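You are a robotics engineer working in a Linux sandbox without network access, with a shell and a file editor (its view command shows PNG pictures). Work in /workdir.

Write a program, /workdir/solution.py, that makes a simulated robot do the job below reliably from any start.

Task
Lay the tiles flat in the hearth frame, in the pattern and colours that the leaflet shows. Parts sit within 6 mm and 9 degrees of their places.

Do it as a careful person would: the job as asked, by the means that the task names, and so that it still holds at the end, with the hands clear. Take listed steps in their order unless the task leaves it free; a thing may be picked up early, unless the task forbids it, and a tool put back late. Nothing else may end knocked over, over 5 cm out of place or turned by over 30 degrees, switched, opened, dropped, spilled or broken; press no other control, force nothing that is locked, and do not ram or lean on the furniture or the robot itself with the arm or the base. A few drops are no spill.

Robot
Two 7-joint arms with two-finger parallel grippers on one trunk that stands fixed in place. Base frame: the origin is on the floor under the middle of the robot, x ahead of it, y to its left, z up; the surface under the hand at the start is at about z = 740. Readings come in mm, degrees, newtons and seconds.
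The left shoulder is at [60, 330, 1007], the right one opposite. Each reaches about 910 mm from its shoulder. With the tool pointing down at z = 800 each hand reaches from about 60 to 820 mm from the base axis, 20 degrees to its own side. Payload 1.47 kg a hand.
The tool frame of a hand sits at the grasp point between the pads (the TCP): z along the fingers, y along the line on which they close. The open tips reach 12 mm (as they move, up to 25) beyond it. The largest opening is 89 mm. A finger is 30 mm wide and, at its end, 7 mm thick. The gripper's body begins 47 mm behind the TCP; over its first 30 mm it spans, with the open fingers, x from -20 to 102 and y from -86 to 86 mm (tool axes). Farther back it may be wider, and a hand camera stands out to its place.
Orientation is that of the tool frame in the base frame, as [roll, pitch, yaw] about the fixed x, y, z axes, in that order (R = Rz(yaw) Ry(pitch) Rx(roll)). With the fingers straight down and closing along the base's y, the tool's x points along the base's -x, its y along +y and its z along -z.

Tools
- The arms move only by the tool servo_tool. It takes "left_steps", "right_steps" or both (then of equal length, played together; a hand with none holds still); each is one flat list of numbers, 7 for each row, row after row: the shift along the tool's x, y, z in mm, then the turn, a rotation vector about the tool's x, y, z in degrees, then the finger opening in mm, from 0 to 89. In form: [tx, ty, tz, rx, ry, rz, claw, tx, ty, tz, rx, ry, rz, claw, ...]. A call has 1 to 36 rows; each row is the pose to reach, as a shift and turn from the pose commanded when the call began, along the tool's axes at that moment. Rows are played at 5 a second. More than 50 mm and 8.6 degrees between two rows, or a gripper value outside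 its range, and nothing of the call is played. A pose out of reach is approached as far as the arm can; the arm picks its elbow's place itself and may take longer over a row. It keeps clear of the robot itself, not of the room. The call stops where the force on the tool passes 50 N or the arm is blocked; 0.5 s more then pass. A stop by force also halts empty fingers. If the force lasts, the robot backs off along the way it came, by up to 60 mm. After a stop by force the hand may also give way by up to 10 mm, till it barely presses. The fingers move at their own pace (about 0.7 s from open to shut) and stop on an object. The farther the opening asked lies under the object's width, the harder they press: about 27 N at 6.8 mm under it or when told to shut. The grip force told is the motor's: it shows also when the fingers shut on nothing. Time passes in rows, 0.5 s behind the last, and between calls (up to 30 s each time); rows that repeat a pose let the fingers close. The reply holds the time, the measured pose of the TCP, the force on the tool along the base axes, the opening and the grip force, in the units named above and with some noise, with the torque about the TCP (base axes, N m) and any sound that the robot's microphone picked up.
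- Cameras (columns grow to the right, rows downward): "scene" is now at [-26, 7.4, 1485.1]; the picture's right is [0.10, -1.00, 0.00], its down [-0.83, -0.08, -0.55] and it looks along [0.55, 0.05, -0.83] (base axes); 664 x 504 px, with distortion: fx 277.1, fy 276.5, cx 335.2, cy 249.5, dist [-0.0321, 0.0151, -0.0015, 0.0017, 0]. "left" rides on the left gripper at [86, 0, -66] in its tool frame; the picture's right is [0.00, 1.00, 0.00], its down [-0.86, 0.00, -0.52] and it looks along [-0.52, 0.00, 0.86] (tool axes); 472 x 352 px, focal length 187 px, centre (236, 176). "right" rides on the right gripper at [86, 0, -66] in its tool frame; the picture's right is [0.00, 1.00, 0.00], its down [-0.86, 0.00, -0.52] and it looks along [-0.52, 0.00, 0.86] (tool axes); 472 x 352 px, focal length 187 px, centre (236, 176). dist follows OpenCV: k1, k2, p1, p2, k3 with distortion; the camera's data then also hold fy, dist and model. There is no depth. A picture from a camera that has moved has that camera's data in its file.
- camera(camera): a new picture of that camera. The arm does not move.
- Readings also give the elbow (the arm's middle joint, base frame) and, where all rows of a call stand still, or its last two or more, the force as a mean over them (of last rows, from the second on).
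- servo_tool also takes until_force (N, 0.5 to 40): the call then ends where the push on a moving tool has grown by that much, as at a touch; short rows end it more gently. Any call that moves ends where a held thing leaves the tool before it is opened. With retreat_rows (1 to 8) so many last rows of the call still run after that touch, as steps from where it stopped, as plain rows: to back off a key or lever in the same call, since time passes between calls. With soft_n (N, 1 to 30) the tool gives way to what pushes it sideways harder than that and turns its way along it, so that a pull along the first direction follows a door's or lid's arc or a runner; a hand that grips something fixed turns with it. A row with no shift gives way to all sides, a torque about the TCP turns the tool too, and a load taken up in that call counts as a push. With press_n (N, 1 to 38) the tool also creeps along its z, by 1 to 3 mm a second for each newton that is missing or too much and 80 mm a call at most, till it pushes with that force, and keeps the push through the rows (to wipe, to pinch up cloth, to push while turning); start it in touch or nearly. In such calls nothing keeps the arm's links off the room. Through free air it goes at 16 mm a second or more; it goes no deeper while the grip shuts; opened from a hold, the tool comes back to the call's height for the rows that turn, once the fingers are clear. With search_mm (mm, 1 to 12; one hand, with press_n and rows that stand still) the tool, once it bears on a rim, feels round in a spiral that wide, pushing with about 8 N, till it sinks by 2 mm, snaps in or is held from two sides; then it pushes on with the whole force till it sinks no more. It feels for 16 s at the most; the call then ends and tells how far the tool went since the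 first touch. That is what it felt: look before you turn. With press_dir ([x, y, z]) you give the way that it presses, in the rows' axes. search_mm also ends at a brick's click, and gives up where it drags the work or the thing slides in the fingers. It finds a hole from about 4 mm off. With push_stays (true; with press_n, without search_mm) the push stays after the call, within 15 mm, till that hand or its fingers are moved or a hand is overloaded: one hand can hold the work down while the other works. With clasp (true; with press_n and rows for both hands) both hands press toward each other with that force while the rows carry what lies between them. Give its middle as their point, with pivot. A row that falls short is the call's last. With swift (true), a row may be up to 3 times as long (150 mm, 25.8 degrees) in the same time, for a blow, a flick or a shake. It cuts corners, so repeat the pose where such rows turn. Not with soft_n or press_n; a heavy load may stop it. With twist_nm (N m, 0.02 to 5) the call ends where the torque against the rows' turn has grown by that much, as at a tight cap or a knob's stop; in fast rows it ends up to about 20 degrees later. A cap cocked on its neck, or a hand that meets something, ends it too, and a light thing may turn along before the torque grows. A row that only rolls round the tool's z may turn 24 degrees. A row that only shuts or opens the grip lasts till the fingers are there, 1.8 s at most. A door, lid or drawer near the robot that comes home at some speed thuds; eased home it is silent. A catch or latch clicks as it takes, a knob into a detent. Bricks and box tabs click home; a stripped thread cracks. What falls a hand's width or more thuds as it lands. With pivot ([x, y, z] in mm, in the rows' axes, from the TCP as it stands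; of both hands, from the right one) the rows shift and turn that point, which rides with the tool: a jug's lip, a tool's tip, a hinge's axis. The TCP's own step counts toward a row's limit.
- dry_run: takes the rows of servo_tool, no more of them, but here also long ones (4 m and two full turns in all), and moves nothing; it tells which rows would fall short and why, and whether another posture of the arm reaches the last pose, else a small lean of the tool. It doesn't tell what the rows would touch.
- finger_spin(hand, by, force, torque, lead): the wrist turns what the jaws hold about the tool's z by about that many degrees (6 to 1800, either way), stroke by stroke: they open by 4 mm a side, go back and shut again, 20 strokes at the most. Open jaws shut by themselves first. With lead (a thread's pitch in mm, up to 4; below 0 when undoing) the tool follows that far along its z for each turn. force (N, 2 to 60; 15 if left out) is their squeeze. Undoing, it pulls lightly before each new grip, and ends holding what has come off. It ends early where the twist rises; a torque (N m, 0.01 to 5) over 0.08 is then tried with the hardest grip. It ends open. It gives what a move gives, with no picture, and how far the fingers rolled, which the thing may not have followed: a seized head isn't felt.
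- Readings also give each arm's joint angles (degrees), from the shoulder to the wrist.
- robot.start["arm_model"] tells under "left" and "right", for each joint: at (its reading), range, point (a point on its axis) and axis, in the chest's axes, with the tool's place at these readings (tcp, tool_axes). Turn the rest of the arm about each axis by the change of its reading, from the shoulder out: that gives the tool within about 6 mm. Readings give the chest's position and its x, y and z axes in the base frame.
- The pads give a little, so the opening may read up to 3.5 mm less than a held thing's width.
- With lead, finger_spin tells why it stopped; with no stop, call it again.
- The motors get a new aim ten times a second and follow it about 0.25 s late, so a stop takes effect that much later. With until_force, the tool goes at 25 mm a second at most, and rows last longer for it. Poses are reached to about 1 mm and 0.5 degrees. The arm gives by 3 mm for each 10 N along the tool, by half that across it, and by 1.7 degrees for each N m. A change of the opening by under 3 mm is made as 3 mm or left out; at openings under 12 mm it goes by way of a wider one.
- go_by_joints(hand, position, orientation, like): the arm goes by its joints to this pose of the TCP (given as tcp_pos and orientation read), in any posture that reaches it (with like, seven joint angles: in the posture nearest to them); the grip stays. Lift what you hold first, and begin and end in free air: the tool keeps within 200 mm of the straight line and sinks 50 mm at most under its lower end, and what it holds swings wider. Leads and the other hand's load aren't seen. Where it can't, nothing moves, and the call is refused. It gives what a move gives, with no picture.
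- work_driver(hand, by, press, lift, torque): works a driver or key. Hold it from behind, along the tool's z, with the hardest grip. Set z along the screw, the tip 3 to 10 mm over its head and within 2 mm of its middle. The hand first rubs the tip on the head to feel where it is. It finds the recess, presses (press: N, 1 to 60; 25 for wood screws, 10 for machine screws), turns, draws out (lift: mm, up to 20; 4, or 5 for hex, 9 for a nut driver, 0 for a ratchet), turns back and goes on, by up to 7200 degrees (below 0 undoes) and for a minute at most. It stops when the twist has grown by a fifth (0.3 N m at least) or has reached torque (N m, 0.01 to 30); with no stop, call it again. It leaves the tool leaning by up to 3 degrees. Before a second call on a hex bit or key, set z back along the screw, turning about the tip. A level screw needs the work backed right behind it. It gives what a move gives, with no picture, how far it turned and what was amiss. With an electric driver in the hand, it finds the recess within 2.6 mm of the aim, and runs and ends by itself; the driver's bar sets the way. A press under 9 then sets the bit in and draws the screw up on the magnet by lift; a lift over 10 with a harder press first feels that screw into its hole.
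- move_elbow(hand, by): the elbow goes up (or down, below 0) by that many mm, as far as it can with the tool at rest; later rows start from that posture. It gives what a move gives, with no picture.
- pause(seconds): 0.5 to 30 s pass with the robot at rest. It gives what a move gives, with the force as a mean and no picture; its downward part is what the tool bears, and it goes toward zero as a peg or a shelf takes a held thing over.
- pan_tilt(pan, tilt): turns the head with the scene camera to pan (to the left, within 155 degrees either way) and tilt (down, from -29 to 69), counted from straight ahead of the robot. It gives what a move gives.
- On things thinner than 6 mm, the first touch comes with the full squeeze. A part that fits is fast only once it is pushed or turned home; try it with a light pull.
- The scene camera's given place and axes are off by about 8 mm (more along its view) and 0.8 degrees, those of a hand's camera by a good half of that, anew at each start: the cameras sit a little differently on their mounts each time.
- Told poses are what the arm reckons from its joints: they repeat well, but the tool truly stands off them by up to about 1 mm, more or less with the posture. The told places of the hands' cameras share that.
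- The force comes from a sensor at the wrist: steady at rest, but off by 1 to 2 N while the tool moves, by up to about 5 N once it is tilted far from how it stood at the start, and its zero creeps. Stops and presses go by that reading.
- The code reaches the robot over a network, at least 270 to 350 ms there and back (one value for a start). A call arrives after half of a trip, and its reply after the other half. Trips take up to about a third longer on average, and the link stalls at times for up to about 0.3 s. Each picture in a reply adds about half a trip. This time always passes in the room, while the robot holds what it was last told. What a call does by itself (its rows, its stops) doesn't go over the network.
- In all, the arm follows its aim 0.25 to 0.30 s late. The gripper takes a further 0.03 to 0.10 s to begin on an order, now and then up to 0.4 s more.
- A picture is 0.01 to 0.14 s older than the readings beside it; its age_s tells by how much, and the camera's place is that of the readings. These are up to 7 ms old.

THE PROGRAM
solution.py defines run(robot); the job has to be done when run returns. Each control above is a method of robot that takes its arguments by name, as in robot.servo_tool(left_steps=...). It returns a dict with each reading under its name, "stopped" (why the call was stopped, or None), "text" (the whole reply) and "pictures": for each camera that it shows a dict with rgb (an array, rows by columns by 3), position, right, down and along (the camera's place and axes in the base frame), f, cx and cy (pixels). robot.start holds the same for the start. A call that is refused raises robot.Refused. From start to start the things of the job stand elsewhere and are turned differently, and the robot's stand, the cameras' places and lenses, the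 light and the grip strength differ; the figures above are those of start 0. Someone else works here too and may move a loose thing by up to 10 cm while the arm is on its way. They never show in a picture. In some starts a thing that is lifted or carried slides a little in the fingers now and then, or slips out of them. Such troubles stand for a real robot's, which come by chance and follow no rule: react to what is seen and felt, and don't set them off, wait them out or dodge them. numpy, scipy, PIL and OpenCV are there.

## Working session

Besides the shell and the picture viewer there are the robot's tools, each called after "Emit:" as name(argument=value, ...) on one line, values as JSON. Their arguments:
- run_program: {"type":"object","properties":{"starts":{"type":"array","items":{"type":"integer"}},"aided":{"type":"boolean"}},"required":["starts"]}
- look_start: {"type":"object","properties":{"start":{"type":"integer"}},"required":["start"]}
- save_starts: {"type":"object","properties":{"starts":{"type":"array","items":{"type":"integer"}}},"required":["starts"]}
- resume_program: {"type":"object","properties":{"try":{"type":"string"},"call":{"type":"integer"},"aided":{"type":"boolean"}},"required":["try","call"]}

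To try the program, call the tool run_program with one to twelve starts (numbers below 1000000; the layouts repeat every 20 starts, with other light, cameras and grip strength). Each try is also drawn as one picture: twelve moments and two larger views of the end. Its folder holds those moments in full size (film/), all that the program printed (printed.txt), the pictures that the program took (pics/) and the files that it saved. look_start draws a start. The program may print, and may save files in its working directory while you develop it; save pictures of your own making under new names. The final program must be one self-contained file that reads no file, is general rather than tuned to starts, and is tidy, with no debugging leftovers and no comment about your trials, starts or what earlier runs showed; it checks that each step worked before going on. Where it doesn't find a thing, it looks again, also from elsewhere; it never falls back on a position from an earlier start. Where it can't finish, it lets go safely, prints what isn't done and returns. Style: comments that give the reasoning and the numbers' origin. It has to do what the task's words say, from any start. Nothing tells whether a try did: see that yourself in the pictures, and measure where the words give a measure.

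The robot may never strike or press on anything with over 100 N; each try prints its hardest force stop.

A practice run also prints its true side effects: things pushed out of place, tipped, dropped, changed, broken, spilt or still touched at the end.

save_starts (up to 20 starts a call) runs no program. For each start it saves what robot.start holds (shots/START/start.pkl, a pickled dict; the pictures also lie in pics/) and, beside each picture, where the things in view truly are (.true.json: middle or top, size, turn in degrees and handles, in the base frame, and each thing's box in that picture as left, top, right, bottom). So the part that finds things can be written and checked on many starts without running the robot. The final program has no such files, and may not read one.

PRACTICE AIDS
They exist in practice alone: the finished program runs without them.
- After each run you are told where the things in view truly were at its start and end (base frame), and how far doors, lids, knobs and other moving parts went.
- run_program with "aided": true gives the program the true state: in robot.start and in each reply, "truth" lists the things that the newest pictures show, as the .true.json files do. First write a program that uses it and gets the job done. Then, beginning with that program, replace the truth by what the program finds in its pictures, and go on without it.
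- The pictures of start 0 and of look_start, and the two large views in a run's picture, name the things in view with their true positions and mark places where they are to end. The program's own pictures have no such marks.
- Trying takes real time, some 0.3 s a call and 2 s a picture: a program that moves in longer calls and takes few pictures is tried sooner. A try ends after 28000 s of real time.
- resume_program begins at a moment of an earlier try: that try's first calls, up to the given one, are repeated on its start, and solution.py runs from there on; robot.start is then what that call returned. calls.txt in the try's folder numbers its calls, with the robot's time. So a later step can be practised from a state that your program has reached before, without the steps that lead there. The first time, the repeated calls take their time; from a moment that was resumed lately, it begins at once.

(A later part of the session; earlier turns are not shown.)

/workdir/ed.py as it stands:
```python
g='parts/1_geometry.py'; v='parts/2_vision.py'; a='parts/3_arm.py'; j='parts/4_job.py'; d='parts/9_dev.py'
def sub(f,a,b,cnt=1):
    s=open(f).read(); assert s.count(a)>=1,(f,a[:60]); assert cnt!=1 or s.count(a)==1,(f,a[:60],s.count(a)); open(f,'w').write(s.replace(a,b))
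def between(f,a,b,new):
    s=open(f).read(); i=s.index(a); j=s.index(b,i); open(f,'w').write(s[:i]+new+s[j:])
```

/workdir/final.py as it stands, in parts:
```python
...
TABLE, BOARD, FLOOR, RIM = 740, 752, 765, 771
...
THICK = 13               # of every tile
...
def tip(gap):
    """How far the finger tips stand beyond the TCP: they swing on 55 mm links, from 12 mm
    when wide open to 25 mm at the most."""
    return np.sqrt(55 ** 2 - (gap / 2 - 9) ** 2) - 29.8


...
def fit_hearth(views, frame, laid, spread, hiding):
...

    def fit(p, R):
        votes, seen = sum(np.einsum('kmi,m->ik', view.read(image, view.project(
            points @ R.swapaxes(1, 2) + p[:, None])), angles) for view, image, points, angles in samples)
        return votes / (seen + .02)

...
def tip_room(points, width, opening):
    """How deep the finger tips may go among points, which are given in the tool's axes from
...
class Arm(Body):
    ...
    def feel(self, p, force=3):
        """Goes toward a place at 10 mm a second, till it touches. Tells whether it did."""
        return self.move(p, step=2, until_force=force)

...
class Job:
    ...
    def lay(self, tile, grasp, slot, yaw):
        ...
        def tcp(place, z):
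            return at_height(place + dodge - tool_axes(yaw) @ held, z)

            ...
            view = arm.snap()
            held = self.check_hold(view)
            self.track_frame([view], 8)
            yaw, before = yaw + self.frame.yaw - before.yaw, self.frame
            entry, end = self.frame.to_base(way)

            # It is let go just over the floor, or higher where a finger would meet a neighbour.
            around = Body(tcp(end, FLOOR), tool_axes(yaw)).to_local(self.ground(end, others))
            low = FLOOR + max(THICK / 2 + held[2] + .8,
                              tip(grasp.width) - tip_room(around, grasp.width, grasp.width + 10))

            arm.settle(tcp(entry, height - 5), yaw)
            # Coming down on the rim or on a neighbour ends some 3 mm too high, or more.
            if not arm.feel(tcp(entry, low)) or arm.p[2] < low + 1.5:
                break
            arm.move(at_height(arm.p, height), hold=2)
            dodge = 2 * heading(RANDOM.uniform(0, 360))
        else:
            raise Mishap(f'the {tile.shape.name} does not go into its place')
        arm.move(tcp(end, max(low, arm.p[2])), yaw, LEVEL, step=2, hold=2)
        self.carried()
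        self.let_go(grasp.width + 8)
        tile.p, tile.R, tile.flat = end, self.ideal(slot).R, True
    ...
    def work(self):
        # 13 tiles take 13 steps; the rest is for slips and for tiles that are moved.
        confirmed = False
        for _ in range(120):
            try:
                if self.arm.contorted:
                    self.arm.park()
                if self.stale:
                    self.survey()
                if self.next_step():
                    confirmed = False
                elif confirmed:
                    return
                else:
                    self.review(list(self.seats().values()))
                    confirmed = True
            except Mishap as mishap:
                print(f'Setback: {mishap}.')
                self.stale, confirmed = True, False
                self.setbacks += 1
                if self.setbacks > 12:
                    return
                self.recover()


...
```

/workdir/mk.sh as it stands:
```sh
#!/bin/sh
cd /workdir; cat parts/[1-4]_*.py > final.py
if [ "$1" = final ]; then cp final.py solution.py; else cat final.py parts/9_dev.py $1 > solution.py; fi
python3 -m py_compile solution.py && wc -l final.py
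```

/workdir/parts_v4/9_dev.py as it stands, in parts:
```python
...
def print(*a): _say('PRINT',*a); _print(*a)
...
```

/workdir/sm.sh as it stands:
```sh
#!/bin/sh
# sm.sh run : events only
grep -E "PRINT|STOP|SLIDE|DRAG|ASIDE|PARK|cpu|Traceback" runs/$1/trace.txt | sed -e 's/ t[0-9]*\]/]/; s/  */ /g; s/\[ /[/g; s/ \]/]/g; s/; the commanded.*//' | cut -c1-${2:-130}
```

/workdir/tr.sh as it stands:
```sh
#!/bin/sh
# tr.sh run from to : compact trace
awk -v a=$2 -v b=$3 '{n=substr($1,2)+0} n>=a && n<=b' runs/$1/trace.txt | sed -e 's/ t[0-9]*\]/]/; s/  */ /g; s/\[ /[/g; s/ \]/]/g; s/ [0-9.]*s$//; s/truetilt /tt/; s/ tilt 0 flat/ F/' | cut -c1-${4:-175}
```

Emit:
run_program(starts=[29,34,25,40,21,22,26,27,28,33], aided=true)

```text
start 29: the program ran to its end; ended at 722 s after 351 calls; force stops 0; side effects: none; picture: runs/019_start29/film.png
truly, at the start (base frame, mm): square tile middle [495.0, -119.0, 758.0], turned -94.0 degrees; oblong tile middle [333.0, 309.0, 758.0], turned -29.0 degrees; triangle tile middle [386.0, -55.0, 758.0], turned 32.0 degrees; square tile middle [313.0, -119.0, 758.0], turned 88.0 degrees; oblong tile middle [417.0, 321.0, 758.0], turned 89.0 degrees; triangle tile middle [413.0, -139.0, 758.0], turned -92.0 degrees; square tile middle [627.0, -139.0, 758.0], turned 28.0 degrees; oblong tile middle [506.0, 242.0, 758.0], turned -27.0 degrees; triangle tile middle [558.0, -64.0, 758.0], turned -87.0 degrees; square tile middle [295.0, 68.0, 758.0], turned 76.0 degrees; oblong tile middle [601.0, 282.0, 758.0], turned -75.0 degrees; triangle tile middle [558.0, -139.0, 758.0], turned -94.0 degrees; centre tile middle [612.0, 20.0, 758.0], turned -67.0 degrees; hearth frame middle [440.0, 90.0, 761.0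], turned -90.0 degrees; spare tile middle [600.0, 140.0, 758.0], turned -86.0 degrees; tiling board middle [575.0, 90.0, 746.0], turned -90.0 degrees
truly, at the end (base frame, mm): square tile middle [502.0, 28.0, 771.0], turned -90.0 degrees; oblong tile middle [441.0, 152.0, 771.0], turned 0.0 degrees; triangle tile middle [463.0, 113.0, 771.0], turned -1.0 degrees; square tile middle [378.0, 151.0, 771.0], turned 90.0 degrees; oblong tile middle [378.0, 89.0, 771.0], turned 90.0 degrees; triangle tile middle [418.0, 68.0, 771.0], turned -180.0 degrees; square tile middle [502.0, 151.0, 771.0], turned 90.0 degrees; oblong tile middle [502.0, 89.0, 771.0], turned -90.0 degrees; triangle tile middle [462.0, 69.0, 771.0], turned -91.0 degrees; square tile middle [378.0, 29.0, 771.0], turned 90.0 degrees; oblong tile middle [440.0, 30.0, 771.0], turned 180.0 degrees; triangle tile middle [417.0, 113.0, 771.0], turned 90.0 degrees; centre tile middle [439.0, 93.0, 771.0], turned -45.0 degrees; orange t-shirt middle [458.0, 537.0, 788.0], its own corners (two of the hem, then the upper outer ends) [[466.0, 443.0, 747.0], [439.0, 547.0, 746.0], [587.0, 456.0, 756.0], [398.0, 468.0, 745.0]], the middle of its top edge [490.0, 647.0, 749.0], 12% lying open; laundry tote middle [480.0, 545.0, 782.0], turned -90.0 degrees; folded orange t-shirt middle [501.0, -357.0, 769.0], turned -89.0 degrees
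The leaflet shows a blue centre.
All 13 tiles lie in their places.

start 34: the program ran to its end; ended at 754 s after 369 calls; force stops 0; side effects: none; picture: runs/019_start34/film.png
truly, at the start (base frame, mm): square tile middle [390.0, -63.0, 758.0], turned -87.0 degrees; oblong tile middle [352.0, 359.0, 758.0], turned -98.0 degrees; triangle tile middle [351.0, 82.0, 758.0], turned 95.0 degrees; square tile middle [390.0, -138.0, 758.0], turned -94.0 degrees; oblong tile middle [447.0, 232.0, 758.0], turned -3.0 degrees; triangle tile middle [457.0, -132.0, 758.0], turned -83.0 degrees; square tile middle [527.0, -52.0, 758.0], turned -91.0 degrees; oblong tile middle [540.0, 275.0, 758.0], turned -92.0 degrees; triangle tile middle [651.0, -29.0, 758.0], turned 147.0 degrees; square tile middle [454.0, -51.0, 758.0], turned 160.0 degrees; oblong tile middle [585.0, 370.0, 755.0], turned -8.0 degrees; triangle tile middle [567.0, -131.0, 758.0], turned 29.0 degrees; centre tile middle [650.0, 40.0, 758.0], turned -90.0 degrees; hearth frame middle [490.0, 90.0, 761.0], turned -90.0 degrees; folded orange t-shirt middle [551.0, -358.0, 769.0], turned -89.0 degrees; folded orange t-shirt middle [557.0, -353.0, 749.0], turned -91.0 degrees
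truly, at the end (base frame, mm): square tile middle [429.0, 28.0, 771.0], turned -90.0 degrees; oblong tile middle [490.0, 29.0, 771.0], turned -180.0 degrees; triangle tile middle [468.0, 112.0, 771.0], turned 89.0 degrees; square tile middle [550.0, 152.0, 771.0], turned -180.0 degrees; oblong tile middle [490.0, 151.0, 771.0], turned 0.0 degrees; triangle tile middle [513.0, 67.0, 771.0], turned -90.0 degrees; square tile middle [552.0, 28.0, 771.0], turned -90.0 degrees; oblong tile middle [552.0, 89.0, 771.0], turned -90.0 degrees; triangle tile middle [467.0, 68.0, 771.0], turned 179.0 degrees; square tile middle [428.0, 152.0, 771.0], turned -180.0 degrees; oblong tile middle [428.0, 90.0, 771.0], turned -90.0 degrees; triangle tile middle [513.0, 111.0, 771.0], turned 1.0 degrees; centre tile middle [488.0, 90.0, 771.0], turned -134.0 degrees; orange t-shirt middle [508.0, 537.0, 788.0], its own corners (two of the hem, then the upper outer ends) [[516.0, 443.0, 747.0], [489.0, 547.0, 746.0], [637.0, 456.0, 756.0], [448.0, 467.0, 745.0]], the middle of its top edge [540.0, 647.0, 749.0], 12% lying open; laundry tote middle [530.0, 545.0, 782.0], turned -90.0 degrees; folded orange t-shirt middle [551.0, -358.0, 769.0], turned -89.0 degrees
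The leaflet shows a blue centre.
All 13 tiles lie in their places.

start 25: the program ran to its end; ended at 936 s after 443 calls; force stops 0; side effects: none; picture: runs/019_start25/film.png
truly, at the start (base frame, mm): square tile middle [501.0, 125.0, 758.0], turned 84.0 degrees; oblong tile middle [365.0, 243.0, 758.0], turned -109.0 degrees; triangle tile middle [463.0, -164.0, 758.0], turned -85.0 degrees; square tile middle [391.0, -219.0, 758.0], turned -9.0 degrees; oblong tile middle [510.0, 275.0, 755.0], turned 103.0 degrees; triangle tile middle [463.0, -239.0, 758.0], turned -92.0 degrees; square tile middle [535.0, -163.0, 758.0], turned -85.0 degrees; oblong tile middle [639.0, 251.0, 758.0], turned -14.0 degrees; triangle tile middle [633.0, -135.0, 758.0], turned -7.0 degrees; square tile middle [535.0, -238.0, 758.0], turned -92.0 degrees; oblong tile middle [641.0, 160.0, 758.0], turned 82.0 degrees; triangle tile middle [635.0, -212.0, 758.0], turned -138.0 degrees; centre tile middle [650.0, -60.0, 758.0], turned -90.0 degrees; folded orange t-shirt middle [551.0, -457.0, 769.0], turned -89.0 degrees; folded orange t-shirt middle [557.0, -453.0, 749.0], turned -91.0 degrees; hearth frame middle [490.0, -10.0, 761.0], turned -90.0 degrees
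truly, at the end (base frame, mm): square tile middle [429.0, 51.0, 771.0], turned 90.0 degrees; oblong tile middle [491.0, -73.0, 771.0], turned 180.0 degrees; triangle tile middle [513.0, -34.0, 771.0], turned -91.0 degrees; square tile middle [428.0, -72.0, 771.0], turned 0.0 degrees; oblong tile middle [429.0, -11.0, 771.0], turned 90.0 degrees; triangle tile middle [469.0, 12.0, 771.0], turned 90.0 degrees; square tile middle [551.0, -73.0, 771.0], turned -90.0 degrees; oblong tile middle [490.0, 50.0, 771.0], turned 0.0 degrees; triangle tile middle [512.0, 12.0, 771.0], turned 1.0 degrees; square tile middle [552.0, 51.0, 771.0], turned -1.0 degrees; oblong tile middle [552.0, -11.0, 771.0], turned 90.0 degrees; triangle tile middle [468.0, -34.0, 771.0], turned 180.0 degrees; centre tile middle [490.0, -10.0, 771.0], turned -46.0 degrees; orange t-shirt middle [507.0, 437.0, 788.0], its own corners (two of the hem, then the upper outer ends) [[516.0, 343.0, 747.0], [489.0, 447.0, 746.0], [637.0, 356.0, 756.0], [448.0, 368.0, 745.0]], the middle of its top edge [540.0, 547.0, 749.0], 12% lying open; laundry tote middle [530.0, 445.0, 782.0], turned -90.0 degrees; folded orange t-shirt middle [551.0, -457.0, 769.0], turned -89.0 degrees
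The leaflet shows a blue centre.
Setback: the tile slipped out of the fingers.
All 13 tiles lie in their places.

start 40: the program ran to its end; ended at 773 s after 359 calls; force stops 0; side effects: none; picture: runs/019_start40/film.png
truly, at the start (base frame, mm): square tile middle [349.0, -93.0, 758.0], turned -5.0 degrees; oblong tile middle [533.0, 209.0, 758.0], turned -109.0 degrees; triangle tile middle [463.0, -164.0, 758.0], turned -85.0 degrees; square tile middle [348.0, -240.0, 758.0], turned 121.0 degrees; oblong tile middle [465.0, 175.0, 758.0], turned -85.0 degrees; triangle tile middle [463.0, -239.0, 758.0], turned -92.0 degrees; square tile middle [535.0, -163.0, 758.0], turned -85.0 degrees; oblong tile middle [617.0, 269.0, 756.0], turned -80.0 degrees; triangle tile middle [639.0, -170.0, 758.0], turned 171.0 degrees; square tile middle [350.0, -172.0, 758.0], turned -129.0 degrees; oblong tile middle [652.0, 151.0, 758.0], turned 61.0 degrees; triangle tile middle [608.0, -239.0, 758.0], turned -94.0 degrees; centre tile middle [650.0, -60.0, 758.0], turned -90.0 degrees; folded orange t-shirt middle [551.0, -457.0, 769.0], turned -89.0 degrees; hearth frame middle [490.0, -10.0, 761.0], turned -90.0 degrees; folded orange t-shirt middle [557.0, -453.0, 749.0], turned -91.0 degrees
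truly, at the end (base frame, mm): square tile middle [428.0, -71.0, 771.0], turned -1.0 degrees; oblong tile middle [551.0, -10.0, 771.0], turned -90.0 degrees; triangle tile middle [513.0, -31.0, 771.0], turned -90.0 degrees; square tile middle [550.0, 52.0, 771.0], turned 0.0 degrees; oblong tile middle [428.0, -11.0, 771.0], turned -90.0 degrees; triangle tile middle [512.0, 11.0, 771.0], turned 0.0 degrees; square tile middle [550.0, -72.0, 771.0], turned -91.0 degrees; oblong tile middle [489.0, -72.0, 771.0], turned -180.0 degrees; triangle tile middle [468.0, -33.0, 771.0], turned -180.0 degrees; square tile middle [428.0, 51.0, 771.0], turned -90.0 degrees; oblong tile middle [490.0, 50.0, 771.0], turned 0.0 degrees; triangle tile middle [467.0, 11.0, 771.0], turned 89.0 degrees; centre tile middle [489.0, -10.0, 771.0], turned -46.0 degrees; orange t-shirt middle [507.0, 437.0, 788.0], its own corners (two of the hem, then the upper outer ends) [[516.0, 343.0, 747.0], [489.0, 447.0, 746.0], [637.0, 356.0, 756.0], [448.0, 368.0, 745.0]], the middle of its top edge [540.0, 547.0, 749.0], 12% lying open; laundry tote middle [530.0, 445.0, 782.0], turned -90.0 degrees; folded orange t-shirt middle [551.0, -457.0, 769.0], turned -89.0 degrees
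The leaflet shows a blue centre.
All 13 tiles lie in their places.

start 21: the program ran to its end; ended at 743 s after 355 calls; force stops 0; side effects: none; picture: runs/019_start21/film.png
truly, at the start (base frame, mm): square tile middle [300.0, -37.0, 758.0], turned -74.0 degrees; oblong tile middle [322.0, 291.0, 758.0], turned 119.0 degrees; triangle tile middle [413.0, -64.0, 758.0], turned -85.0 degrees; square tile middle [340.0, -138.0, 758.0], turned -94.0 degrees; oblong tile middle [396.0, 245.0, 758.0], turned -85.0 degrees; triangle tile middle [589.0, 33.0, 758.0], turned 111.0 degrees; square tile middle [581.0, 242.0, 758.0], turned -44.0 degrees; oblong tile middle [444.0, 351.0, 758.0], turned -95.0 degrees; triangle tile middle [293.0, 89.0, 758.0], turned -39.0 degrees; square tile middle [401.0, -133.0, 758.0], turned -25.0 degrees; oblong tile middle [546.0, 366.0, 757.0], turned 41.0 degrees; triangle tile middle [541.0, -122.0, 758.0], turned 151.0 degrees; centre tile middle [600.0, -45.0, 758.0], turned -142.0 degrees; folded orange t-shirt middle [501.0, -357.0, 769.0], turned -89.0 degrees; folded orange t-shirt middle [507.0, -353.0, 749.0], turned -91.0 degrees; hearth frame middle [440.0, 90.0, 761.0], turned -90.0 degrees
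truly, at the end (base frame, mm): square tile middle [379.0, 28.0, 771.0], turned -91.0 degrees; oblong tile middle [502.0, 89.0, 771.0], turned 90.0 degrees; triangle tile middle [463.0, 68.0, 771.0], turned -89.0 degrees; square tile middle [502.0, 28.0, 771.0], turned -91.0 degrees; oblong tile middle [379.0, 90.0, 771.0], turned -90.0 degrees; triangle tile middle [418.0, 66.0, 771.0], turned 180.0 degrees; square tile middle [502.0, 151.0, 771.0], turned -90.0 degrees; oblong tile middle [442.0, 151.0, 771.0], turned 0.0 degrees; triangle tile middle [464.0, 112.0, 771.0], turned -1.0 degrees; square tile middle [379.0, 151.0, 771.0], turned 0.0 degrees; oblong tile middle [440.0, 28.0, 771.0], turned 0.0 degrees; triangle tile middle [418.0, 112.0, 771.0], turned 91.0 degrees; centre tile middle [440.0, 89.0, 771.0], turned -135.0 degrees; orange t-shirt middle [458.0, 537.0, 788.0], its own corners (two of the hem, then the upper outer ends) [[466.0, 443.0, 747.0], [439.0, 547.0, 746.0], [587.0, 456.0, 756.0], [398.0, 468.0, 745.0]], the middle of its top edge [490.0, 647.0, 749.0], 12% lying open; laundry tote middle [480.0, 545.0, 782.0], turned -90.0 degrees; folded orange t-shirt middle [501.0, -357.0, 769.0], turned -89.0 degrees
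The leaflet shows a blue centre.
All 13 tiles lie in their places.

start 22: the program ran to its end; ended at 773 s after 379 calls; force stops 0; side effects: none; picture: runs/019_start22/film.png
truly, at the start (base frame, mm): square tile middle [283.0, -7.0, 758.0], turned -96.0 degrees; oblong tile middle [276.0, 309.0, 758.0], turned 73.0 degrees; triangle tile middle [363.0, -14.0, 758.0], turned -85.0 degrees; square tile middle [267.0, -71.0, 758.0], turned -16.0 degrees; oblong tile middle [458.0, 314.0, 758.0], turned 97.0 degrees; triangle tile middle [237.0, 56.0, 758.0], turned -9.0 degrees; square tile middle [435.0, -13.0, 758.0], turned -85.0 degrees; oblong tile middle [536.0, 420.0, 756.0], turned 46.0 degrees; triangle tile middle [571.0, 8.0, 758.0], turned 92.0 degrees; square tile middle [435.0, -88.0, 758.0], turned -92.0 degrees; oblong tile middle [562.0, 333.0, 758.0], turned 167.0 degrees; triangle tile middle [508.0, -89.0, 758.0], turned -94.0 degrees; centre tile middle [557.0, 107.0, 758.0], turned -69.0 degrees; hearth frame middle [390.0, 140.0, 761.0], turned -90.0 degrees; spare tile middle [550.0, 190.0, 758.0], turned -86.0 degrees; folded orange t-shirt middle [451.0, -307.0, 769.0], turned -89.0 degrees
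truly, at the end (base frame, mm): square tile middle [327.0, 79.0, 771.0], turned -89.0 degrees; oblong tile middle [389.0, 203.0, 771.0], turned 0.0 degrees; triangle tile middle [411.0, 119.0, 771.0], turned -89.0 degrees; square tile middle [327.0, 201.0, 771.0], turned 0.0 degrees; oblong tile middle [450.0, 141.0, 771.0], turned 91.0 degrees; triangle tile middle [411.0, 164.0, 771.0], turned 1.0 degrees; square tile middle [450.0, 79.0, 771.0], turned -90.0 degrees; oblong tile middle [389.0, 79.0, 771.0], turned 1.0 degrees; triangle tile middle [367.0, 164.0, 771.0], turned 92.0 degrees; square tile middle [449.0, 203.0, 771.0], turned 0.0 degrees; oblong tile middle [327.0, 139.0, 771.0], turned 91.0 degrees; triangle tile middle [369.0, 117.0, 771.0], turned -179.0 degrees; centre tile middle [387.0, 141.0, 771.0], turned -44.0 degrees; orange t-shirt middle [407.0, 587.0, 788.0], its own corners (two of the hem, then the upper outer ends) [[416.0, 493.0, 747.0], [389.0, 597.0, 746.0], [537.0, 506.0, 756.0], [348.0, 518.0, 745.0]], the middle of its top edge [440.0, 697.0, 749.0], 12% lying open; laundry tote middle [430.0, 595.0, 782.0], turned -90.0 degrees; folded orange t-shirt middle [451.0, -307.0, 769.0], turned -89.0 degrees
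The leaflet shows a blue centre.
All 13 tiles lie in their places.

start 26: the program ran to its end; ended at 775 s after 373 calls; force stops 0; side effects: none; picture: runs/019_start26/film.png
truly, at the start (base frame, mm): square tile middle [329.0, 0.0, 758.0], turned -101.0 degrees; oblong tile middle [278.0, 351.0, 758.0], turned -88.0 degrees; triangle tile middle [331.0, -83.0, 758.0], turned 72.0 degrees; square tile middle [248.0, -95.0, 758.0], turned 23.0 degrees; oblong tile middle [365.0, 325.0, 758.0], turned -85.0 degrees; triangle tile middle [251.0, 141.0, 758.0], turned 80.0 degrees; square tile middle [435.0, -13.0, 758.0], turned -85.0 degrees; oblong tile middle [440.0, 325.0, 758.0], turned -92.0 degrees; triangle tile middle [559.0, 8.0, 758.0], turned -134.0 degrees; square tile middle [266.0, -24.0, 758.0], turned 79.0 degrees; oblong tile middle [538.0, 366.0, 758.0], turned -85.0 degrees; triangle tile middle [508.0, -89.0, 758.0], turned -94.0 degrees; centre tile middle [550.0, 90.0, 758.0], turned -90.0 degrees; folded orange t-shirt middle [451.0, -307.0, 769.0], turned -89.0 degrees; folded orange t-shirt middle [457.0, -303.0, 749.0], turned -91.0 degrees; hearth frame middle [390.0, 140.0, 761.0], turned -90.0 degrees
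truly, at the end (base frame, mm): square tile middle [452.0, 78.0, 771.0], turned -90.0 degrees; oblong tile middle [390.0, 78.0, 771.0], turned -180.0 degrees; triangle tile middle [367.0, 118.0, 771.0], turned -179.0 degrees; square tile middle [451.0, 202.0, 771.0], turned -90.0 degrees; oblong tile middle [328.0, 140.0, 771.0], turned -90.0 degrees; triangle tile middle [367.0, 163.0, 771.0], turned 90.0 degrees; square tile middle [329.0, 78.0, 771.0], turned -90.0 degrees; oblong tile middle [452.0, 139.0, 771.0], turned -90.0 degrees; triangle tile middle [413.0, 118.0, 771.0], turned -90.0 degrees; square tile middle [329.0, 201.0, 771.0], turned 91.0 degrees; oblong tile middle [390.0, 201.0, 771.0], turned 0.0 degrees; triangle tile middle [412.0, 162.0, 771.0], turned -1.0 degrees; centre tile middle [389.0, 140.0, 771.0], turned -135.0 degrees; orange t-shirt middle [408.0, 587.0, 788.0], its own corners (two of the hem, then the upper outer ends) [[416.0, 493.0, 747.0], [389.0, 597.0, 746.0], [537.0, 506.0, 756.0], [348.0, 518.0, 745.0]], the middle of its top edge [440.0, 697.0, 749.0], 12% lying open; laundry tote middle [430.0, 595.0, 782.0], turned -90.0 degrees; folded orange t-shirt middle [451.0, -307.0, 769.0], turned -89.0 degrees
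The leaflet shows a blue centre.
Setback: the square is not where it was.
All 13 tiles lie in their places.

start 27: the program ran to its end; ended at 1068 s after 479 calls; force stops 0; side effects: none; picture: runs/019_start27/film.png
truly, at the start (base frame, mm): square tile middle [349.0, -64.0, 758.0], turned -64.0 degrees; oblong tile middle [374.0, 336.0, 758.0], turned 29.0 degrees; triangle tile middle [345.0, 84.0, 758.0], turned -75.0 degrees; square tile middle [403.0, -123.0, 758.0], turned -2.0 degrees; oblong tile middle [562.0, 369.0, 755.0], turned 178.0 degrees; triangle tile middle [473.0, -104.0, 758.0], turned 145.0 degrees; square tile middle [538.0, -77.0, 758.0], turned -10.0 degrees; oblong tile middle [481.0, 282.0, 758.0], turned 74.0 degrees; triangle tile middle [608.0, -64.0, 758.0], turned -87.0 degrees; square tile middle [535.0, -138.0, 758.0], turned -92.0 degrees; oblong tile middle [548.0, 243.0, 758.0], turned 95.0 degrees; triangle tile middle [658.0, -148.0, 758.0], turned 81.0 degrees; centre tile middle [637.0, 33.0, 758.0], turned 76.0 degrees; hearth frame middle [490.0, 90.0, 761.0], turned -90.0 degrees; spare tile middle [650.0, 140.0, 758.0], turned -86.0 degrees; tiling board middle [625.0, 90.0, 746.0], turned -90.0 degrees
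truly, at the end (base frame, mm): square tile middle [553.0, 152.0, 771.0], turned 180.0 degrees; oblong tile middle [491.0, 28.0, 771.0], turned 0.0 degrees; triangle tile middle [513.0, 113.0, 771.0], turned 0.0 degrees; square tile middle [430.0, 28.0, 771.0], turned 0.0 degrees; oblong tile middle [491.0, 151.0, 771.0], turned -180.0 degrees; triangle tile middle [469.0, 67.0, 771.0], turned -179.0 degrees; square tile middle [552.0, 28.0, 771.0], turned 0.0 degrees; oblong tile middle [429.0, 90.0, 771.0], turned 90.0 degrees; triangle tile middle [513.0, 67.0, 771.0], turned -90.0 degrees; square tile middle [429.0, 152.0, 771.0], turned -90.0 degrees; oblong tile middle [553.0, 90.0, 771.0], turned 90.0 degrees; triangle tile middle [469.0, 112.0, 771.0], turned 89.0 degrees; centre tile middle [491.0, 90.0, 771.0], turned 45.0 degrees; orange t-shirt middle [508.0, 537.0, 788.0], its own corners (two of the hem, then the upper outer ends) [[516.0, 443.0, 747.0], [489.0, 547.0, 746.0], [637.0, 456.0, 756.0], [448.0, 467.0, 745.0]], the middle of its top edge [540.0, 647.0, 749.0], 12% lying open; laundry tote middle [530.0, 545.0, 782.0], turned -90.0 degrees; folded orange t-shirt middle [551.0, -358.0, 769.0], turned -89.0 degrees
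The leaflet shows a blue centre.
Setback: the square does not go into its place.
All 13 tiles lie in their places.

start 28: the program ran to its end; ended at 860 s after 399 calls; force stops 0; side effects: none; picture: runs/019_start28/film.png
truly, at the start (base frame, mm): square tile middle [271.0, -149.0, 758.0], turned -34.0 degrees; oblong tile middle [296.0, 158.0, 758.0], turned 81.0 degrees; triangle tile middle [356.0, -152.0, 758.0], turned 120.0 degrees; square tile middle [290.0, -238.0, 758.0], turned -94.0 degrees; oblong tile middle [361.0, 267.0, 757.0], turned -92.0 degrees; triangle tile middle [363.0, -239.0, 758.0], turned -92.0 degrees; square tile middle [447.0, -147.0, 758.0], turned 93.0 degrees; oblong tile middle [475.0, 266.0, 756.0], turned -11.0 degrees; triangle tile middle [525.0, -178.0, 758.0], turned 124.0 degrees; square tile middle [435.0, -238.0, 758.0], turned -92.0 degrees; oblong tile middle [431.0, 157.0, 758.0], turned 177.0 degrees; triangle tile middle [508.0, -239.0, 758.0], turned -94.0 degrees; centre tile middle [548.0, -107.0, 758.0], turned -84.0 degrees; folded orange t-shirt middle [451.0, -457.0, 769.0], turned -89.0 degrees; hearth frame middle [390.0, -10.0, 761.0], turned -90.0 degrees; folded orange t-shirt middle [457.0, -453.0, 749.0], turned -91.0 degrees
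truly, at the end (base frame, mm): square tile middle [329.0, -71.0, 771.0], turned 0.0 degrees; oblong tile middle [329.0, -10.0, 771.0], turned 90.0 degrees; triangle tile middle [368.0, -31.0, 771.0], turned 180.0 degrees; square tile middle [329.0, 52.0, 771.0], turned -90.0 degrees; oblong tile middle [452.0, -11.0, 771.0], turned -90.0 degrees; triangle tile middle [413.0, -32.0, 771.0], turned -89.0 degrees; square tile middle [452.0, -72.0, 771.0], turned 90.0 degrees; oblong tile middle [391.0, -71.0, 771.0], turned 0.0 degrees; triangle tile middle [367.0, 13.0, 771.0], turned 90.0 degrees; square tile middle [452.0, 50.0, 771.0], turned -1.0 degrees; oblong tile middle [391.0, 52.0, 771.0], turned 180.0 degrees; triangle tile middle [412.0, 13.0, 771.0], turned 0.0 degrees; centre tile middle [391.0, -12.0, 771.0], turned -45.0 degrees; orange t-shirt middle [408.0, 437.0, 788.0], its own corners (two of the hem, then the upper outer ends) [[416.0, 343.0, 747.0], [389.0, 447.0, 746.0], [537.0, 356.0, 756.0], [348.0, 368.0, 745.0]], the middle of its top edge [440.0, 547.0, 749.0], 12% lying open; laundry tote middle [430.0, 445.0, 782.0], turned -90.0 degrees; folded orange t-shirt middle [451.0, -457.0, 769.0], turned -89.0 degrees
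The leaflet shows a blue centre.
Setback: the fingers missed the triangle.
All 13 tiles lie in their places.

start 33: the program ran to its end; ended at 859 s after 401 calls; force stops 0; side effects: none; picture: runs/019_start33/film.png
truly, at the start (base frame, mm): square tile middle [406.0, -157.0, 758.0], turned 69.0 degrees; oblong tile middle [595.0, 145.0, 758.0], turned -58.0 degrees; triangle tile middle [481.0, -167.0, 758.0], turned -119.0 degrees; square tile middle [396.0, -47.0, 758.0], turned -174.0 degrees; oblong tile middle [450.0, 196.0, 758.0], turned 74.0 degrees; triangle tile middle [513.0, -239.0, 758.0], turned -92.0 degrees; square tile middle [565.0, -169.0, 758.0], turned -54.0 degrees; oblong tile middle [686.0, 159.0, 758.0], turned -61.0 degrees; triangle tile middle [658.0, -164.0, 758.0], turned -87.0 degrees; square tile middle [585.0, -238.0, 758.0], turned -92.0 degrees; oblong tile middle [705.0, 256.0, 758.0], turned 152.0 degrees; triangle tile middle [658.0, -239.0, 758.0], turned -94.0 degrees; centre tile middle [713.0, -61.0, 758.0], turned -116.0 degrees; hearth frame middle [540.0, -10.0, 761.0], turned -90.0 degrees; spare tile middle [700.0, 40.0, 758.0], turned -86.0 degrees; tiling board middle [675.0, -10.0, 746.0], turned -90.0 degrees
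truly, at the end (base frame, mm): square tile middle [478.0, 52.0, 771.0], turned 90.0 degrees; oblong tile middle [601.0, -11.0, 771.0], turned -90.0 degrees; triangle tile middle [562.0, -32.0, 771.0], turned -89.0 degrees; square tile middle [479.0, -72.0, 771.0], turned 180.0 degrees; oblong tile middle [479.0, -10.0, 771.0], turned 90.0 degrees; triangle tile middle [517.0, -33.0, 771.0], turned 180.0 degrees; square tile middle [601.0, -72.0, 771.0], turned -90.0 degrees; oblong tile middle [541.0, 51.0, 771.0], turned 0.0 degrees; triangle tile middle [563.0, 12.0, 771.0], turned -1.0 degrees; square tile middle [602.0, 50.0, 771.0], turned 0.0 degrees; oblong tile middle [541.0, -71.0, 771.0], turned -180.0 degrees; triangle tile middle [518.0, 13.0, 771.0], turned 89.0 degrees; centre tile middle [540.0, -10.0, 771.0], turned -136.0 degrees; orange t-shirt middle [558.0, 436.0, 788.0], its own corners (two of the hem, then the upper outer ends) [[566.0, 343.0, 747.0], [539.0, 447.0, 746.0], [687.0, 356.0, 756.0], [498.0, 367.0, 745.0]], the middle of its top edge [590.0, 547.0, 749.0], 12% lying open; laundry tote middle [580.0, 445.0, 782.0], turned -90.0 degrees; folded orange t-shirt middle [601.0, -458.0, 769.0], turned -89.0 degrees
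The leaflet shows a blue centre.
Setback: the triangle is not where it was.
All 13 tiles lie in their places.
```

```bash
cd /workdir; for s in 27 28 25 33 29 34; do echo == $s; ./sm.sh 019_start$s | grep -v PARK; done
```

```text
== 27
[43] PRINT The leaflet shows a blue centre.
[82] PRINT Setback: the square does not go into its place.
[82] ASIDE
[180] SLIDE black [551.9 148.9 771.5] yaw 0.2 tilt 0 flat [-0.3 2.1] -0.1
[246] ASIDE
[279] ASIDE
[378] ASIDE
[401] SLIDE cream [521.2 119.3 771.5] yaw -44.3 tilt 0 flat [1.5 1.2] -0.8
[401] DRAG cream [521.2 119.3 771.5] yaw -44.3 tilt 0 flat [1.5 1.2] -0.8
[479] PRINT All 13 tiles lie in their places.
[479] cpu 276
== 28
[43] PRINT The leaflet shows a blue centre.
[189] ASIDE
[227] ASIDE
[262] PRINT Setback: the fingers missed the triangle.
[399] PRINT All 13 tiles lie in their places.
[399] cpu 188
== 25
[43] PRINT The leaflet shows a blue centre.
[76] SLIDE black [548.2 -71.5 771.5] yaw -90.0 tilt 0 flat [1.8 -1.] -0.4
[208] ASIDE
[239] ASIDE
[335] ASIDE
[369] STOP stopped in row 8 (right hand): the held thing left the tool
[369] PRINT Setback: the tile slipped out of the fingers.
[399] ASIDE
[443] PRINT All 13 tiles lie in their places.
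[443] cpu 194
== 33
[43] PRINT The leaflet shows a blue centre.
[207] ASIDE
[280] PRINT Setback: the triangle is not where it was.
[336] ASIDE
[367] ASIDE
[401] PRINT All 13 tiles lie in their places.
[401] cpu 183
== 29
[43] PRINT The leaflet shows a blue centre.
[296] ASIDE
[351] PRINT All 13 tiles lie in their places.
[351] cpu 138
== 34
[43] PRINT The leaflet shows a blue centre.
[188] ASIDE
[219] ASIDE
[244] SLIDE red [488.5 31.2 771.5] yaw 179.9 tilt 0 flat [-0.1 -1.8] 0.1
[369] PRINT All 13 tiles lie in their places.
[369] cpu 156
```

```bash
cd /workdir && ./tr.sh 019_start27 0 112 200 | grep -v "locate 7"; echo; ./tr.sh 019_start28 250 290 200 | grep -v "hearth\|locate 4"
```

```text
[0] PARK left [40 -13 -14 114 -3 78 -153]
[1] PARK right [78 -38 -42 117 -25 92 -139]
[3] empty frame (array([470.1, 92.7, 765.]), -1.3) 0.3s [np.float32(0.16), np.float32(0.32), np.float32(0.39), np.float32(0.39), np.float32(0.39), np.float32(0.18)]
[3] votes [136 0]
[5] empty frame (array([481.4, 91.6, 765.]), -2.2) 0.1s [np.float32(0.2), np.float32(0.53), np.float32(0.54), np.float32(0.54), np.float32(0.54), np.float32(0.53)]
[7] feel True [-0.2 0.2 14.7] F [-0.1 0. 0.3] T [-0.02 0. 0.]
[22] rim [490.3 88.8] 0.10 [3.16 4.69 3.32 -0.03 -0.18 -0.58] [(63, 63), (34, 34), (47, 48), (58, 58), (41, 41), (51, 51), (39, 39)]
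[22] calibrated right [0. 0. -0.3] [1.09 1.03 0.88]
[22] PARK right [56 35 -6 88 4 57 143]
[26] empty frame (array([491.1, 84.1, 765.]), -1.8) 0.1s [np.float32(0.15), np.float32(0.5), np.float32(0.53), np.float32(0.53), np.float32(0.53), np.float32(0.32)]
[28] feel True [0.2 -0.3 15.] F [-0.1 0.1 0.4] T [-0.01 -0.02 0.01]
[43] rim [491.7 89.] 0.00 [1.31 6.33 -7.52 0.48 0.24 -0.06] [(58, 58), (31, 31), (48, 48), (49, 50), (39, 39), (56, 56), (47, 47)]
[43] calibrated left [1.3 0.3 0.] [1.07 1.01 0.92]
[43] PRINT The leaflet shows a blue centre.
[43] SURVEY
[57] hearth 7 120 moved [-0.2 0.6] -0.2 fit 0.97
[57] hearth 7 8 moved [0.3 -0.5] 0.0 fit 0.96
[57] survey done 14
[57] HANDLE black [538.2 -78.6 758.5] yaw 170.3 F 4 J [23 19 18 105 11 45 -58]
[61] locate 2 black [538.1 -77.8 758.5] yaw -9.8 F ov 0.84 cert 1.06 flat 1.49 free +0.01 (tilt 1 dz -1.4) | err [0.1 -0.8 0.] 0.2 tt0
[61] take left cost 0 [538.1 -77.8 780.2] yaw 80 twist 121 [0. 0.] w 39.0 open 51 depth 9.0 True
[65] taken True gap 38.8 off [-0.1 0.3 -0.]
[65] lay [62. -62.] yaw 90
[67] hold [0. 1.6 2.9] pitch 3.8 score 1.36 cert 1.25 gap 38.8 | err [0.2 0.4 1.5] 0.0 tt1
[67] hearth 1 8 moved [-0.4 0.1] -0.1 fit 0.87
[69] feel True [0. 0. 1.6] F [0. -0.1 0.9] T [-0.01 -0.02 0.02]
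[71] hold [0.3 1.4 3.1] pitch 4.3 score 1.37 cert 1.28 gap 38.8 | err [0.6 -0.5 1.4] -0.1 tt1
[71] hearth 1 8 moved [0. 0.1] 0.1 fit 0.86
[73] feel True [-0.5 0. 1.5] F [0. -0.1 0.4] T [0.01 -0.05 0.]
[75] hold [1. 1.3 1.6] pitch 4.4 score 1.36 cert 1.21 gap 38.8 | err [0.4 1.3 3.] -0.1 tt1
[75] hearth 1 8 moved [0.1 0.1] -0.0 fit 0.86
[77] feel True [0.2 -0. 2.] F [0.1 -0.2 0.6] T [-0.01 -0.01 0.01]
[79] hold [0.3 1.6 2.5] pitch 3.5 score 1.35 cert 1.23 gap 38.8 | err [0.5 -0.1 2.] -0.1 tt1
[79] hearth 1 8 moved [-0.2 -0.2] -0.1 fit 0.86
[81] feel True [-0.1 0.2 1.7] F [0. -0.2 0.5] T [0. 0. 0.]
[82] PRINT Setback: the square does not go into its place.
[82] ASIDE
[84] feel True [-0.5 -0.7 20.2] F [0.3 -0.1 0.7] T [-0.01 0. 0.01]
[87] PARK left [49 38 -12 90 9 53 109]
[89] SURVEY
[103] hearth 7 120 moved [0. 0.3] 0.3 fit 0.96
[103] hearth 7 8 moved [0.4 -0.5] -0.3 fit 0.96
[103] survey done 14
[103] HANDLE black [533.9 -59.8 758.5] yaw -15.0 F 4 J [14 21 30 106 4 44 -51]
[107] locate 2 black [535.2 -60.2 758.5] yaw -105.0 F ov 0.84 cert 1.07 flat 1.49 free +0.01 (tilt 0 dz -0.8) | err [0.2 -1.2 0.] -0.0 tt0
[107] take left cost 0 [535.2 -60.2 780.2] yaw 75 twist 114 [0. 0.] w 39.0 open 51 depth 9.0 True
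[111] taken True gap 38.8 off [0.5 -0.3 -0.1]
[111] lay [62. -62.] yaw 450

[252] locate 2 red [389.6 -72.4 771.5] yaw -0.4 F ov 0.95 cert 1.37 flat 1.68 free +0.01 (tilt 1 dz 1.0) | err [-1.4 -1.4 0.] -0.4 tt0
[252] SEAT red [0.4 0.5] [0.7 0.]
[252] HANDLE cream [342.4 -148.7 758.5] yaw 75.0 F 4 J [2 4 36 138 -4 38 41]
[256] locate 2 cream [343.2 -149.2 758.5] yaw 74.7 F ov 0.92 cert 1.27 flat 1.79 free +0.07 (tilt 4 dz 3.0) | err [0.5 -0.7 0.] -0.3 tt0
[256] take right cost 0 [343.2 -149.2 781.] yaw 75 twist 42 [0. 0.] w 27.4 open 39 depth 9.0 True
[262] PRINT Setback: the fingers missed the triangle.
[263] PARK right [7 -2 26 156 2 26 -44]
[265] SURVEY
[279] locate 7 cream [415.4 -170.9 758.5] yaw 57.4 F ov 0.88 cert 1.20 flat 1.68 free +0.06 (tilt 5 dz 1.9) | err [-0. -1.2 0.] -0.6 tt0
[279] survey done 14
[279] REVIEW 8
[287] HANDLE cream [415.4 -170.9 758.5] yaw 57.4 F 4 J [-16 3 41 142 36 31 -96]
```

```bash
cd /workdir && python3 - <<'E'
from ed import *
sub(j,'''            low = FLOOR + max(THICK / 2 + held[2] + .8,
                              tip(grasp.width) - tip_room(around, grasp.width, grasp.width + 10))
''','''            floor = FLOOR + THICK / 2 + held[2]
            low = max(floor + .8, FLOOR + tip(grasp.width) - tip_room(around, grasp.width, grasp.width + 10))
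''')
sub(j,'''            # Coming down on the rim or on a neighbour ends some 3 mm too high, or more.
            if not arm.feel(tcp(entry, low)) or arm.p[2] < low + 1.5:
''','''            # On the rim or a neighbour it stops 3 mm short or more, and 6 mm over the floor.
            if not arm.feel(tcp(entry, low)) or arm.p[2] < max(low + 1.5, floor + 3.5):
''')
sub(v,'''    def fit(p, R):
        votes, seen''','''    if not (outlines and samples):
        return frame, -1

    def fit(p, R):
        votes, seen''')
sub(j,"            except Mishap as mishap:\n                print(f'Setback","            except (Mishap, self.robot.Refused) as mishap:\n                print(f'Setback")
E
./mk.sh; awk 'length>100 {print FILENAME":"FNR": "length": "$0}' parts/[1-4]_*.py | sed 's/parts\///; s/:  */: /3'; python3 -m pyflakes final.py 2>&1 | head
```

```text
1559 final.py
1_geometry.py:95: 108:         for start, edge, face in ((corner + rise, side, lid), (corner, side, -lid), (corner, rise, before)):
1_geometry.py:97: 107:             pieces += [(start + edge * (k + .5) / count, edge / count, normal, face) for k in range(count)]
2_vision.py:173: 102:         shown = np.array([view.read(view.usable, view.project(near[None]))[0] for view in self.views])
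2_vision.py:219: 104:             votes = sum(v.read(e, v.project(places))[..., 0] for v, e in zip(self.views, self.evidence))
2_vision.py:261: 103:     for size, anchor in (((5, 30), (0, 2)), ((5, 30), (29, 2)), ((30, 5), (2, 0)), ((30, 5), (2, 29))):
2_vision.py:318: 105:         edges = [rim_edges(view, mask, frame.to_base(rim), along @ frame.R.T, outward @ frame.R.T, reach)
2_vision.py:334: 102:     floor, rails = points[(ring < INNER - 6) & (ring > 45)], points[ring > INNER] + UP * (RIM - FLOOR)
2_vision.py:364: 107:                 samples.append((view, np.dstack([votes * counted, counted]), points[shown], angles[shown]))
2_vision.py:371: 105:             points @ R.swapaxes(1, 2) + p[:, None])), angles) for view, image, points, angles in samples)
2_vision.py:404: 109:         board = cv2.morphologyEx(np.pad(board, 20), cv2.MORPH_CLOSE, np.ones((33, 33), 'u1'))[20:-20, 20:-20]
2_vision.py:411: 104:         values = ndimage.map_coordinates(self.distance, cells.reshape(-1, 2).T, order=1, mode='nearest')
3_arm.py:96: 104:         return heading(bearing(self.to_ease(p)) + 90) * np.degrees(np.arcsin(lacking / self.HAND)) * 1.1
3_arm.py:117: 101:             reply = self.robot.servo_tool(**{f'{self.side}_steps': np.ravel(rows).tolist()}, **guard)
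3_arm.py:154: 107:         height = max(height, self.p[2], p[2], self.safe_height(np.linspace(self.pose(self.p), way[0], 25)))
4_job.py:63: 102:             eye = at_height(self.frame.p + 15 * attempt * heading(yaw + 90) + 20 * heading(yaw), 1020)
4_job.py:79: 102:             for twist, back, aside, z in ((-90, 30, 0, 980), (-140, 35, 45, 915), (-85, 45, -50, 905),
4_job.py:159: 107:                 return score(p, R) - .02 * (np.clip(depth - 2.5, 0, 8) + np.maximum(-depth - THICK - 3, 0))
4_job.py:177: 114:         seeds = [(flat.p, flat.R), freely(np.vstack([flat.p + raised, p + raised]), np.vstack([tilted, leaning]))]
4_job.py:190: 104:         *pose, flat_score = climb(fine, [at_height(flat.p, z), at_height(free.p, z)], [flat.R, upright],
4_job.py:217: 106:             match = Match(tile.colour, views, self.frame, [other for other in known if other is not tile])
4_job.py:273: 108:             axes = [upright] * int(abs(skew) < .65) + [upright - skew * closing] * int(.1 < abs(skew) < .65)
4_job.py:284: 108:         for arm, (yaw, tilt, skew) in ((arm, stance) for arm in arms for stance in self.stances(tile, arm)):
4_job.py:308: 112:                 cost = 15 * max(0, GRIP_DEPTH - depth) + (0 if true else 100 + 2 * off_middle + lean + 3 * skew)
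4_job.py:310: 102:                 cost += 6 * max(0, 12 - (opening - width)) + 2 * abs(play - (12 if tile.flat else 20))
4_job.py:379: 103:                       + [apart(spots, other.p) - other.shape.radius for other in self.others(tile)], 0)
4_job.py:434: 109:         slides = lattice(np.arange(-12, 12.1, .75), np.arange(0, 8.1, 1)).reshape(-1, 3) @ arm.R.T[[0, 2, 1]]
4_job.py:467: 109:             low = max(floor + .8, FLOOR + tip(grasp.width) - tip_room(around, grasp.width, grasp.width + 10))
4_job.py:502: 103:             options.append((self.awkwardness(arm, p, yaw, tilt) + .1 * swing - 5 * np.linalg.norm(tilt)
4_job.py:564: 115:         if plans and not (plans := [plan for plan in plans if plan[1].arm is arm and plan[0] < plans[0][0] + 100]):
4_job.py:568: 104:             room = self.clearance(tile, shifts, self.others(tile)) - .1 * np.linalg.norm(shifts, axis=1)
4_job.py:572: 102:         _, grasp, slot, yaw = min(plans, key=lambda plan: plan[0] + .3 * abs(wrap(plan[1].yaw - yaw)))
4_job.py:584: 107:         views = [arm.look(at_height(self.frame.to_base([x * 45, y * 45, 0]), 925), -90 * arm.sign, lean=22)
4_job.py:594: 103:                 or np.any(np.greater(self.frame.error(seats[slot], slot.place, slot.yaw), (4.5, 6.5)))]
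4_job.py:615: 105:             if self.nudges.get(slot, 0) < (5 if slot in faults else 2 * self.crowds(tile, slot, unlaid)):
4_job.py:617: 110:                 self.use(max(self.arms, key=lambda arm: min(arm.spare_reach(tile.p), 20) + (arm is self.arm)))
4_job.py:625: 108:         loose = [tile for tile in self.tiles if tile.colour == due[0].colour and tile not in seats.values()]
python3.13: No module named pyflakes
```

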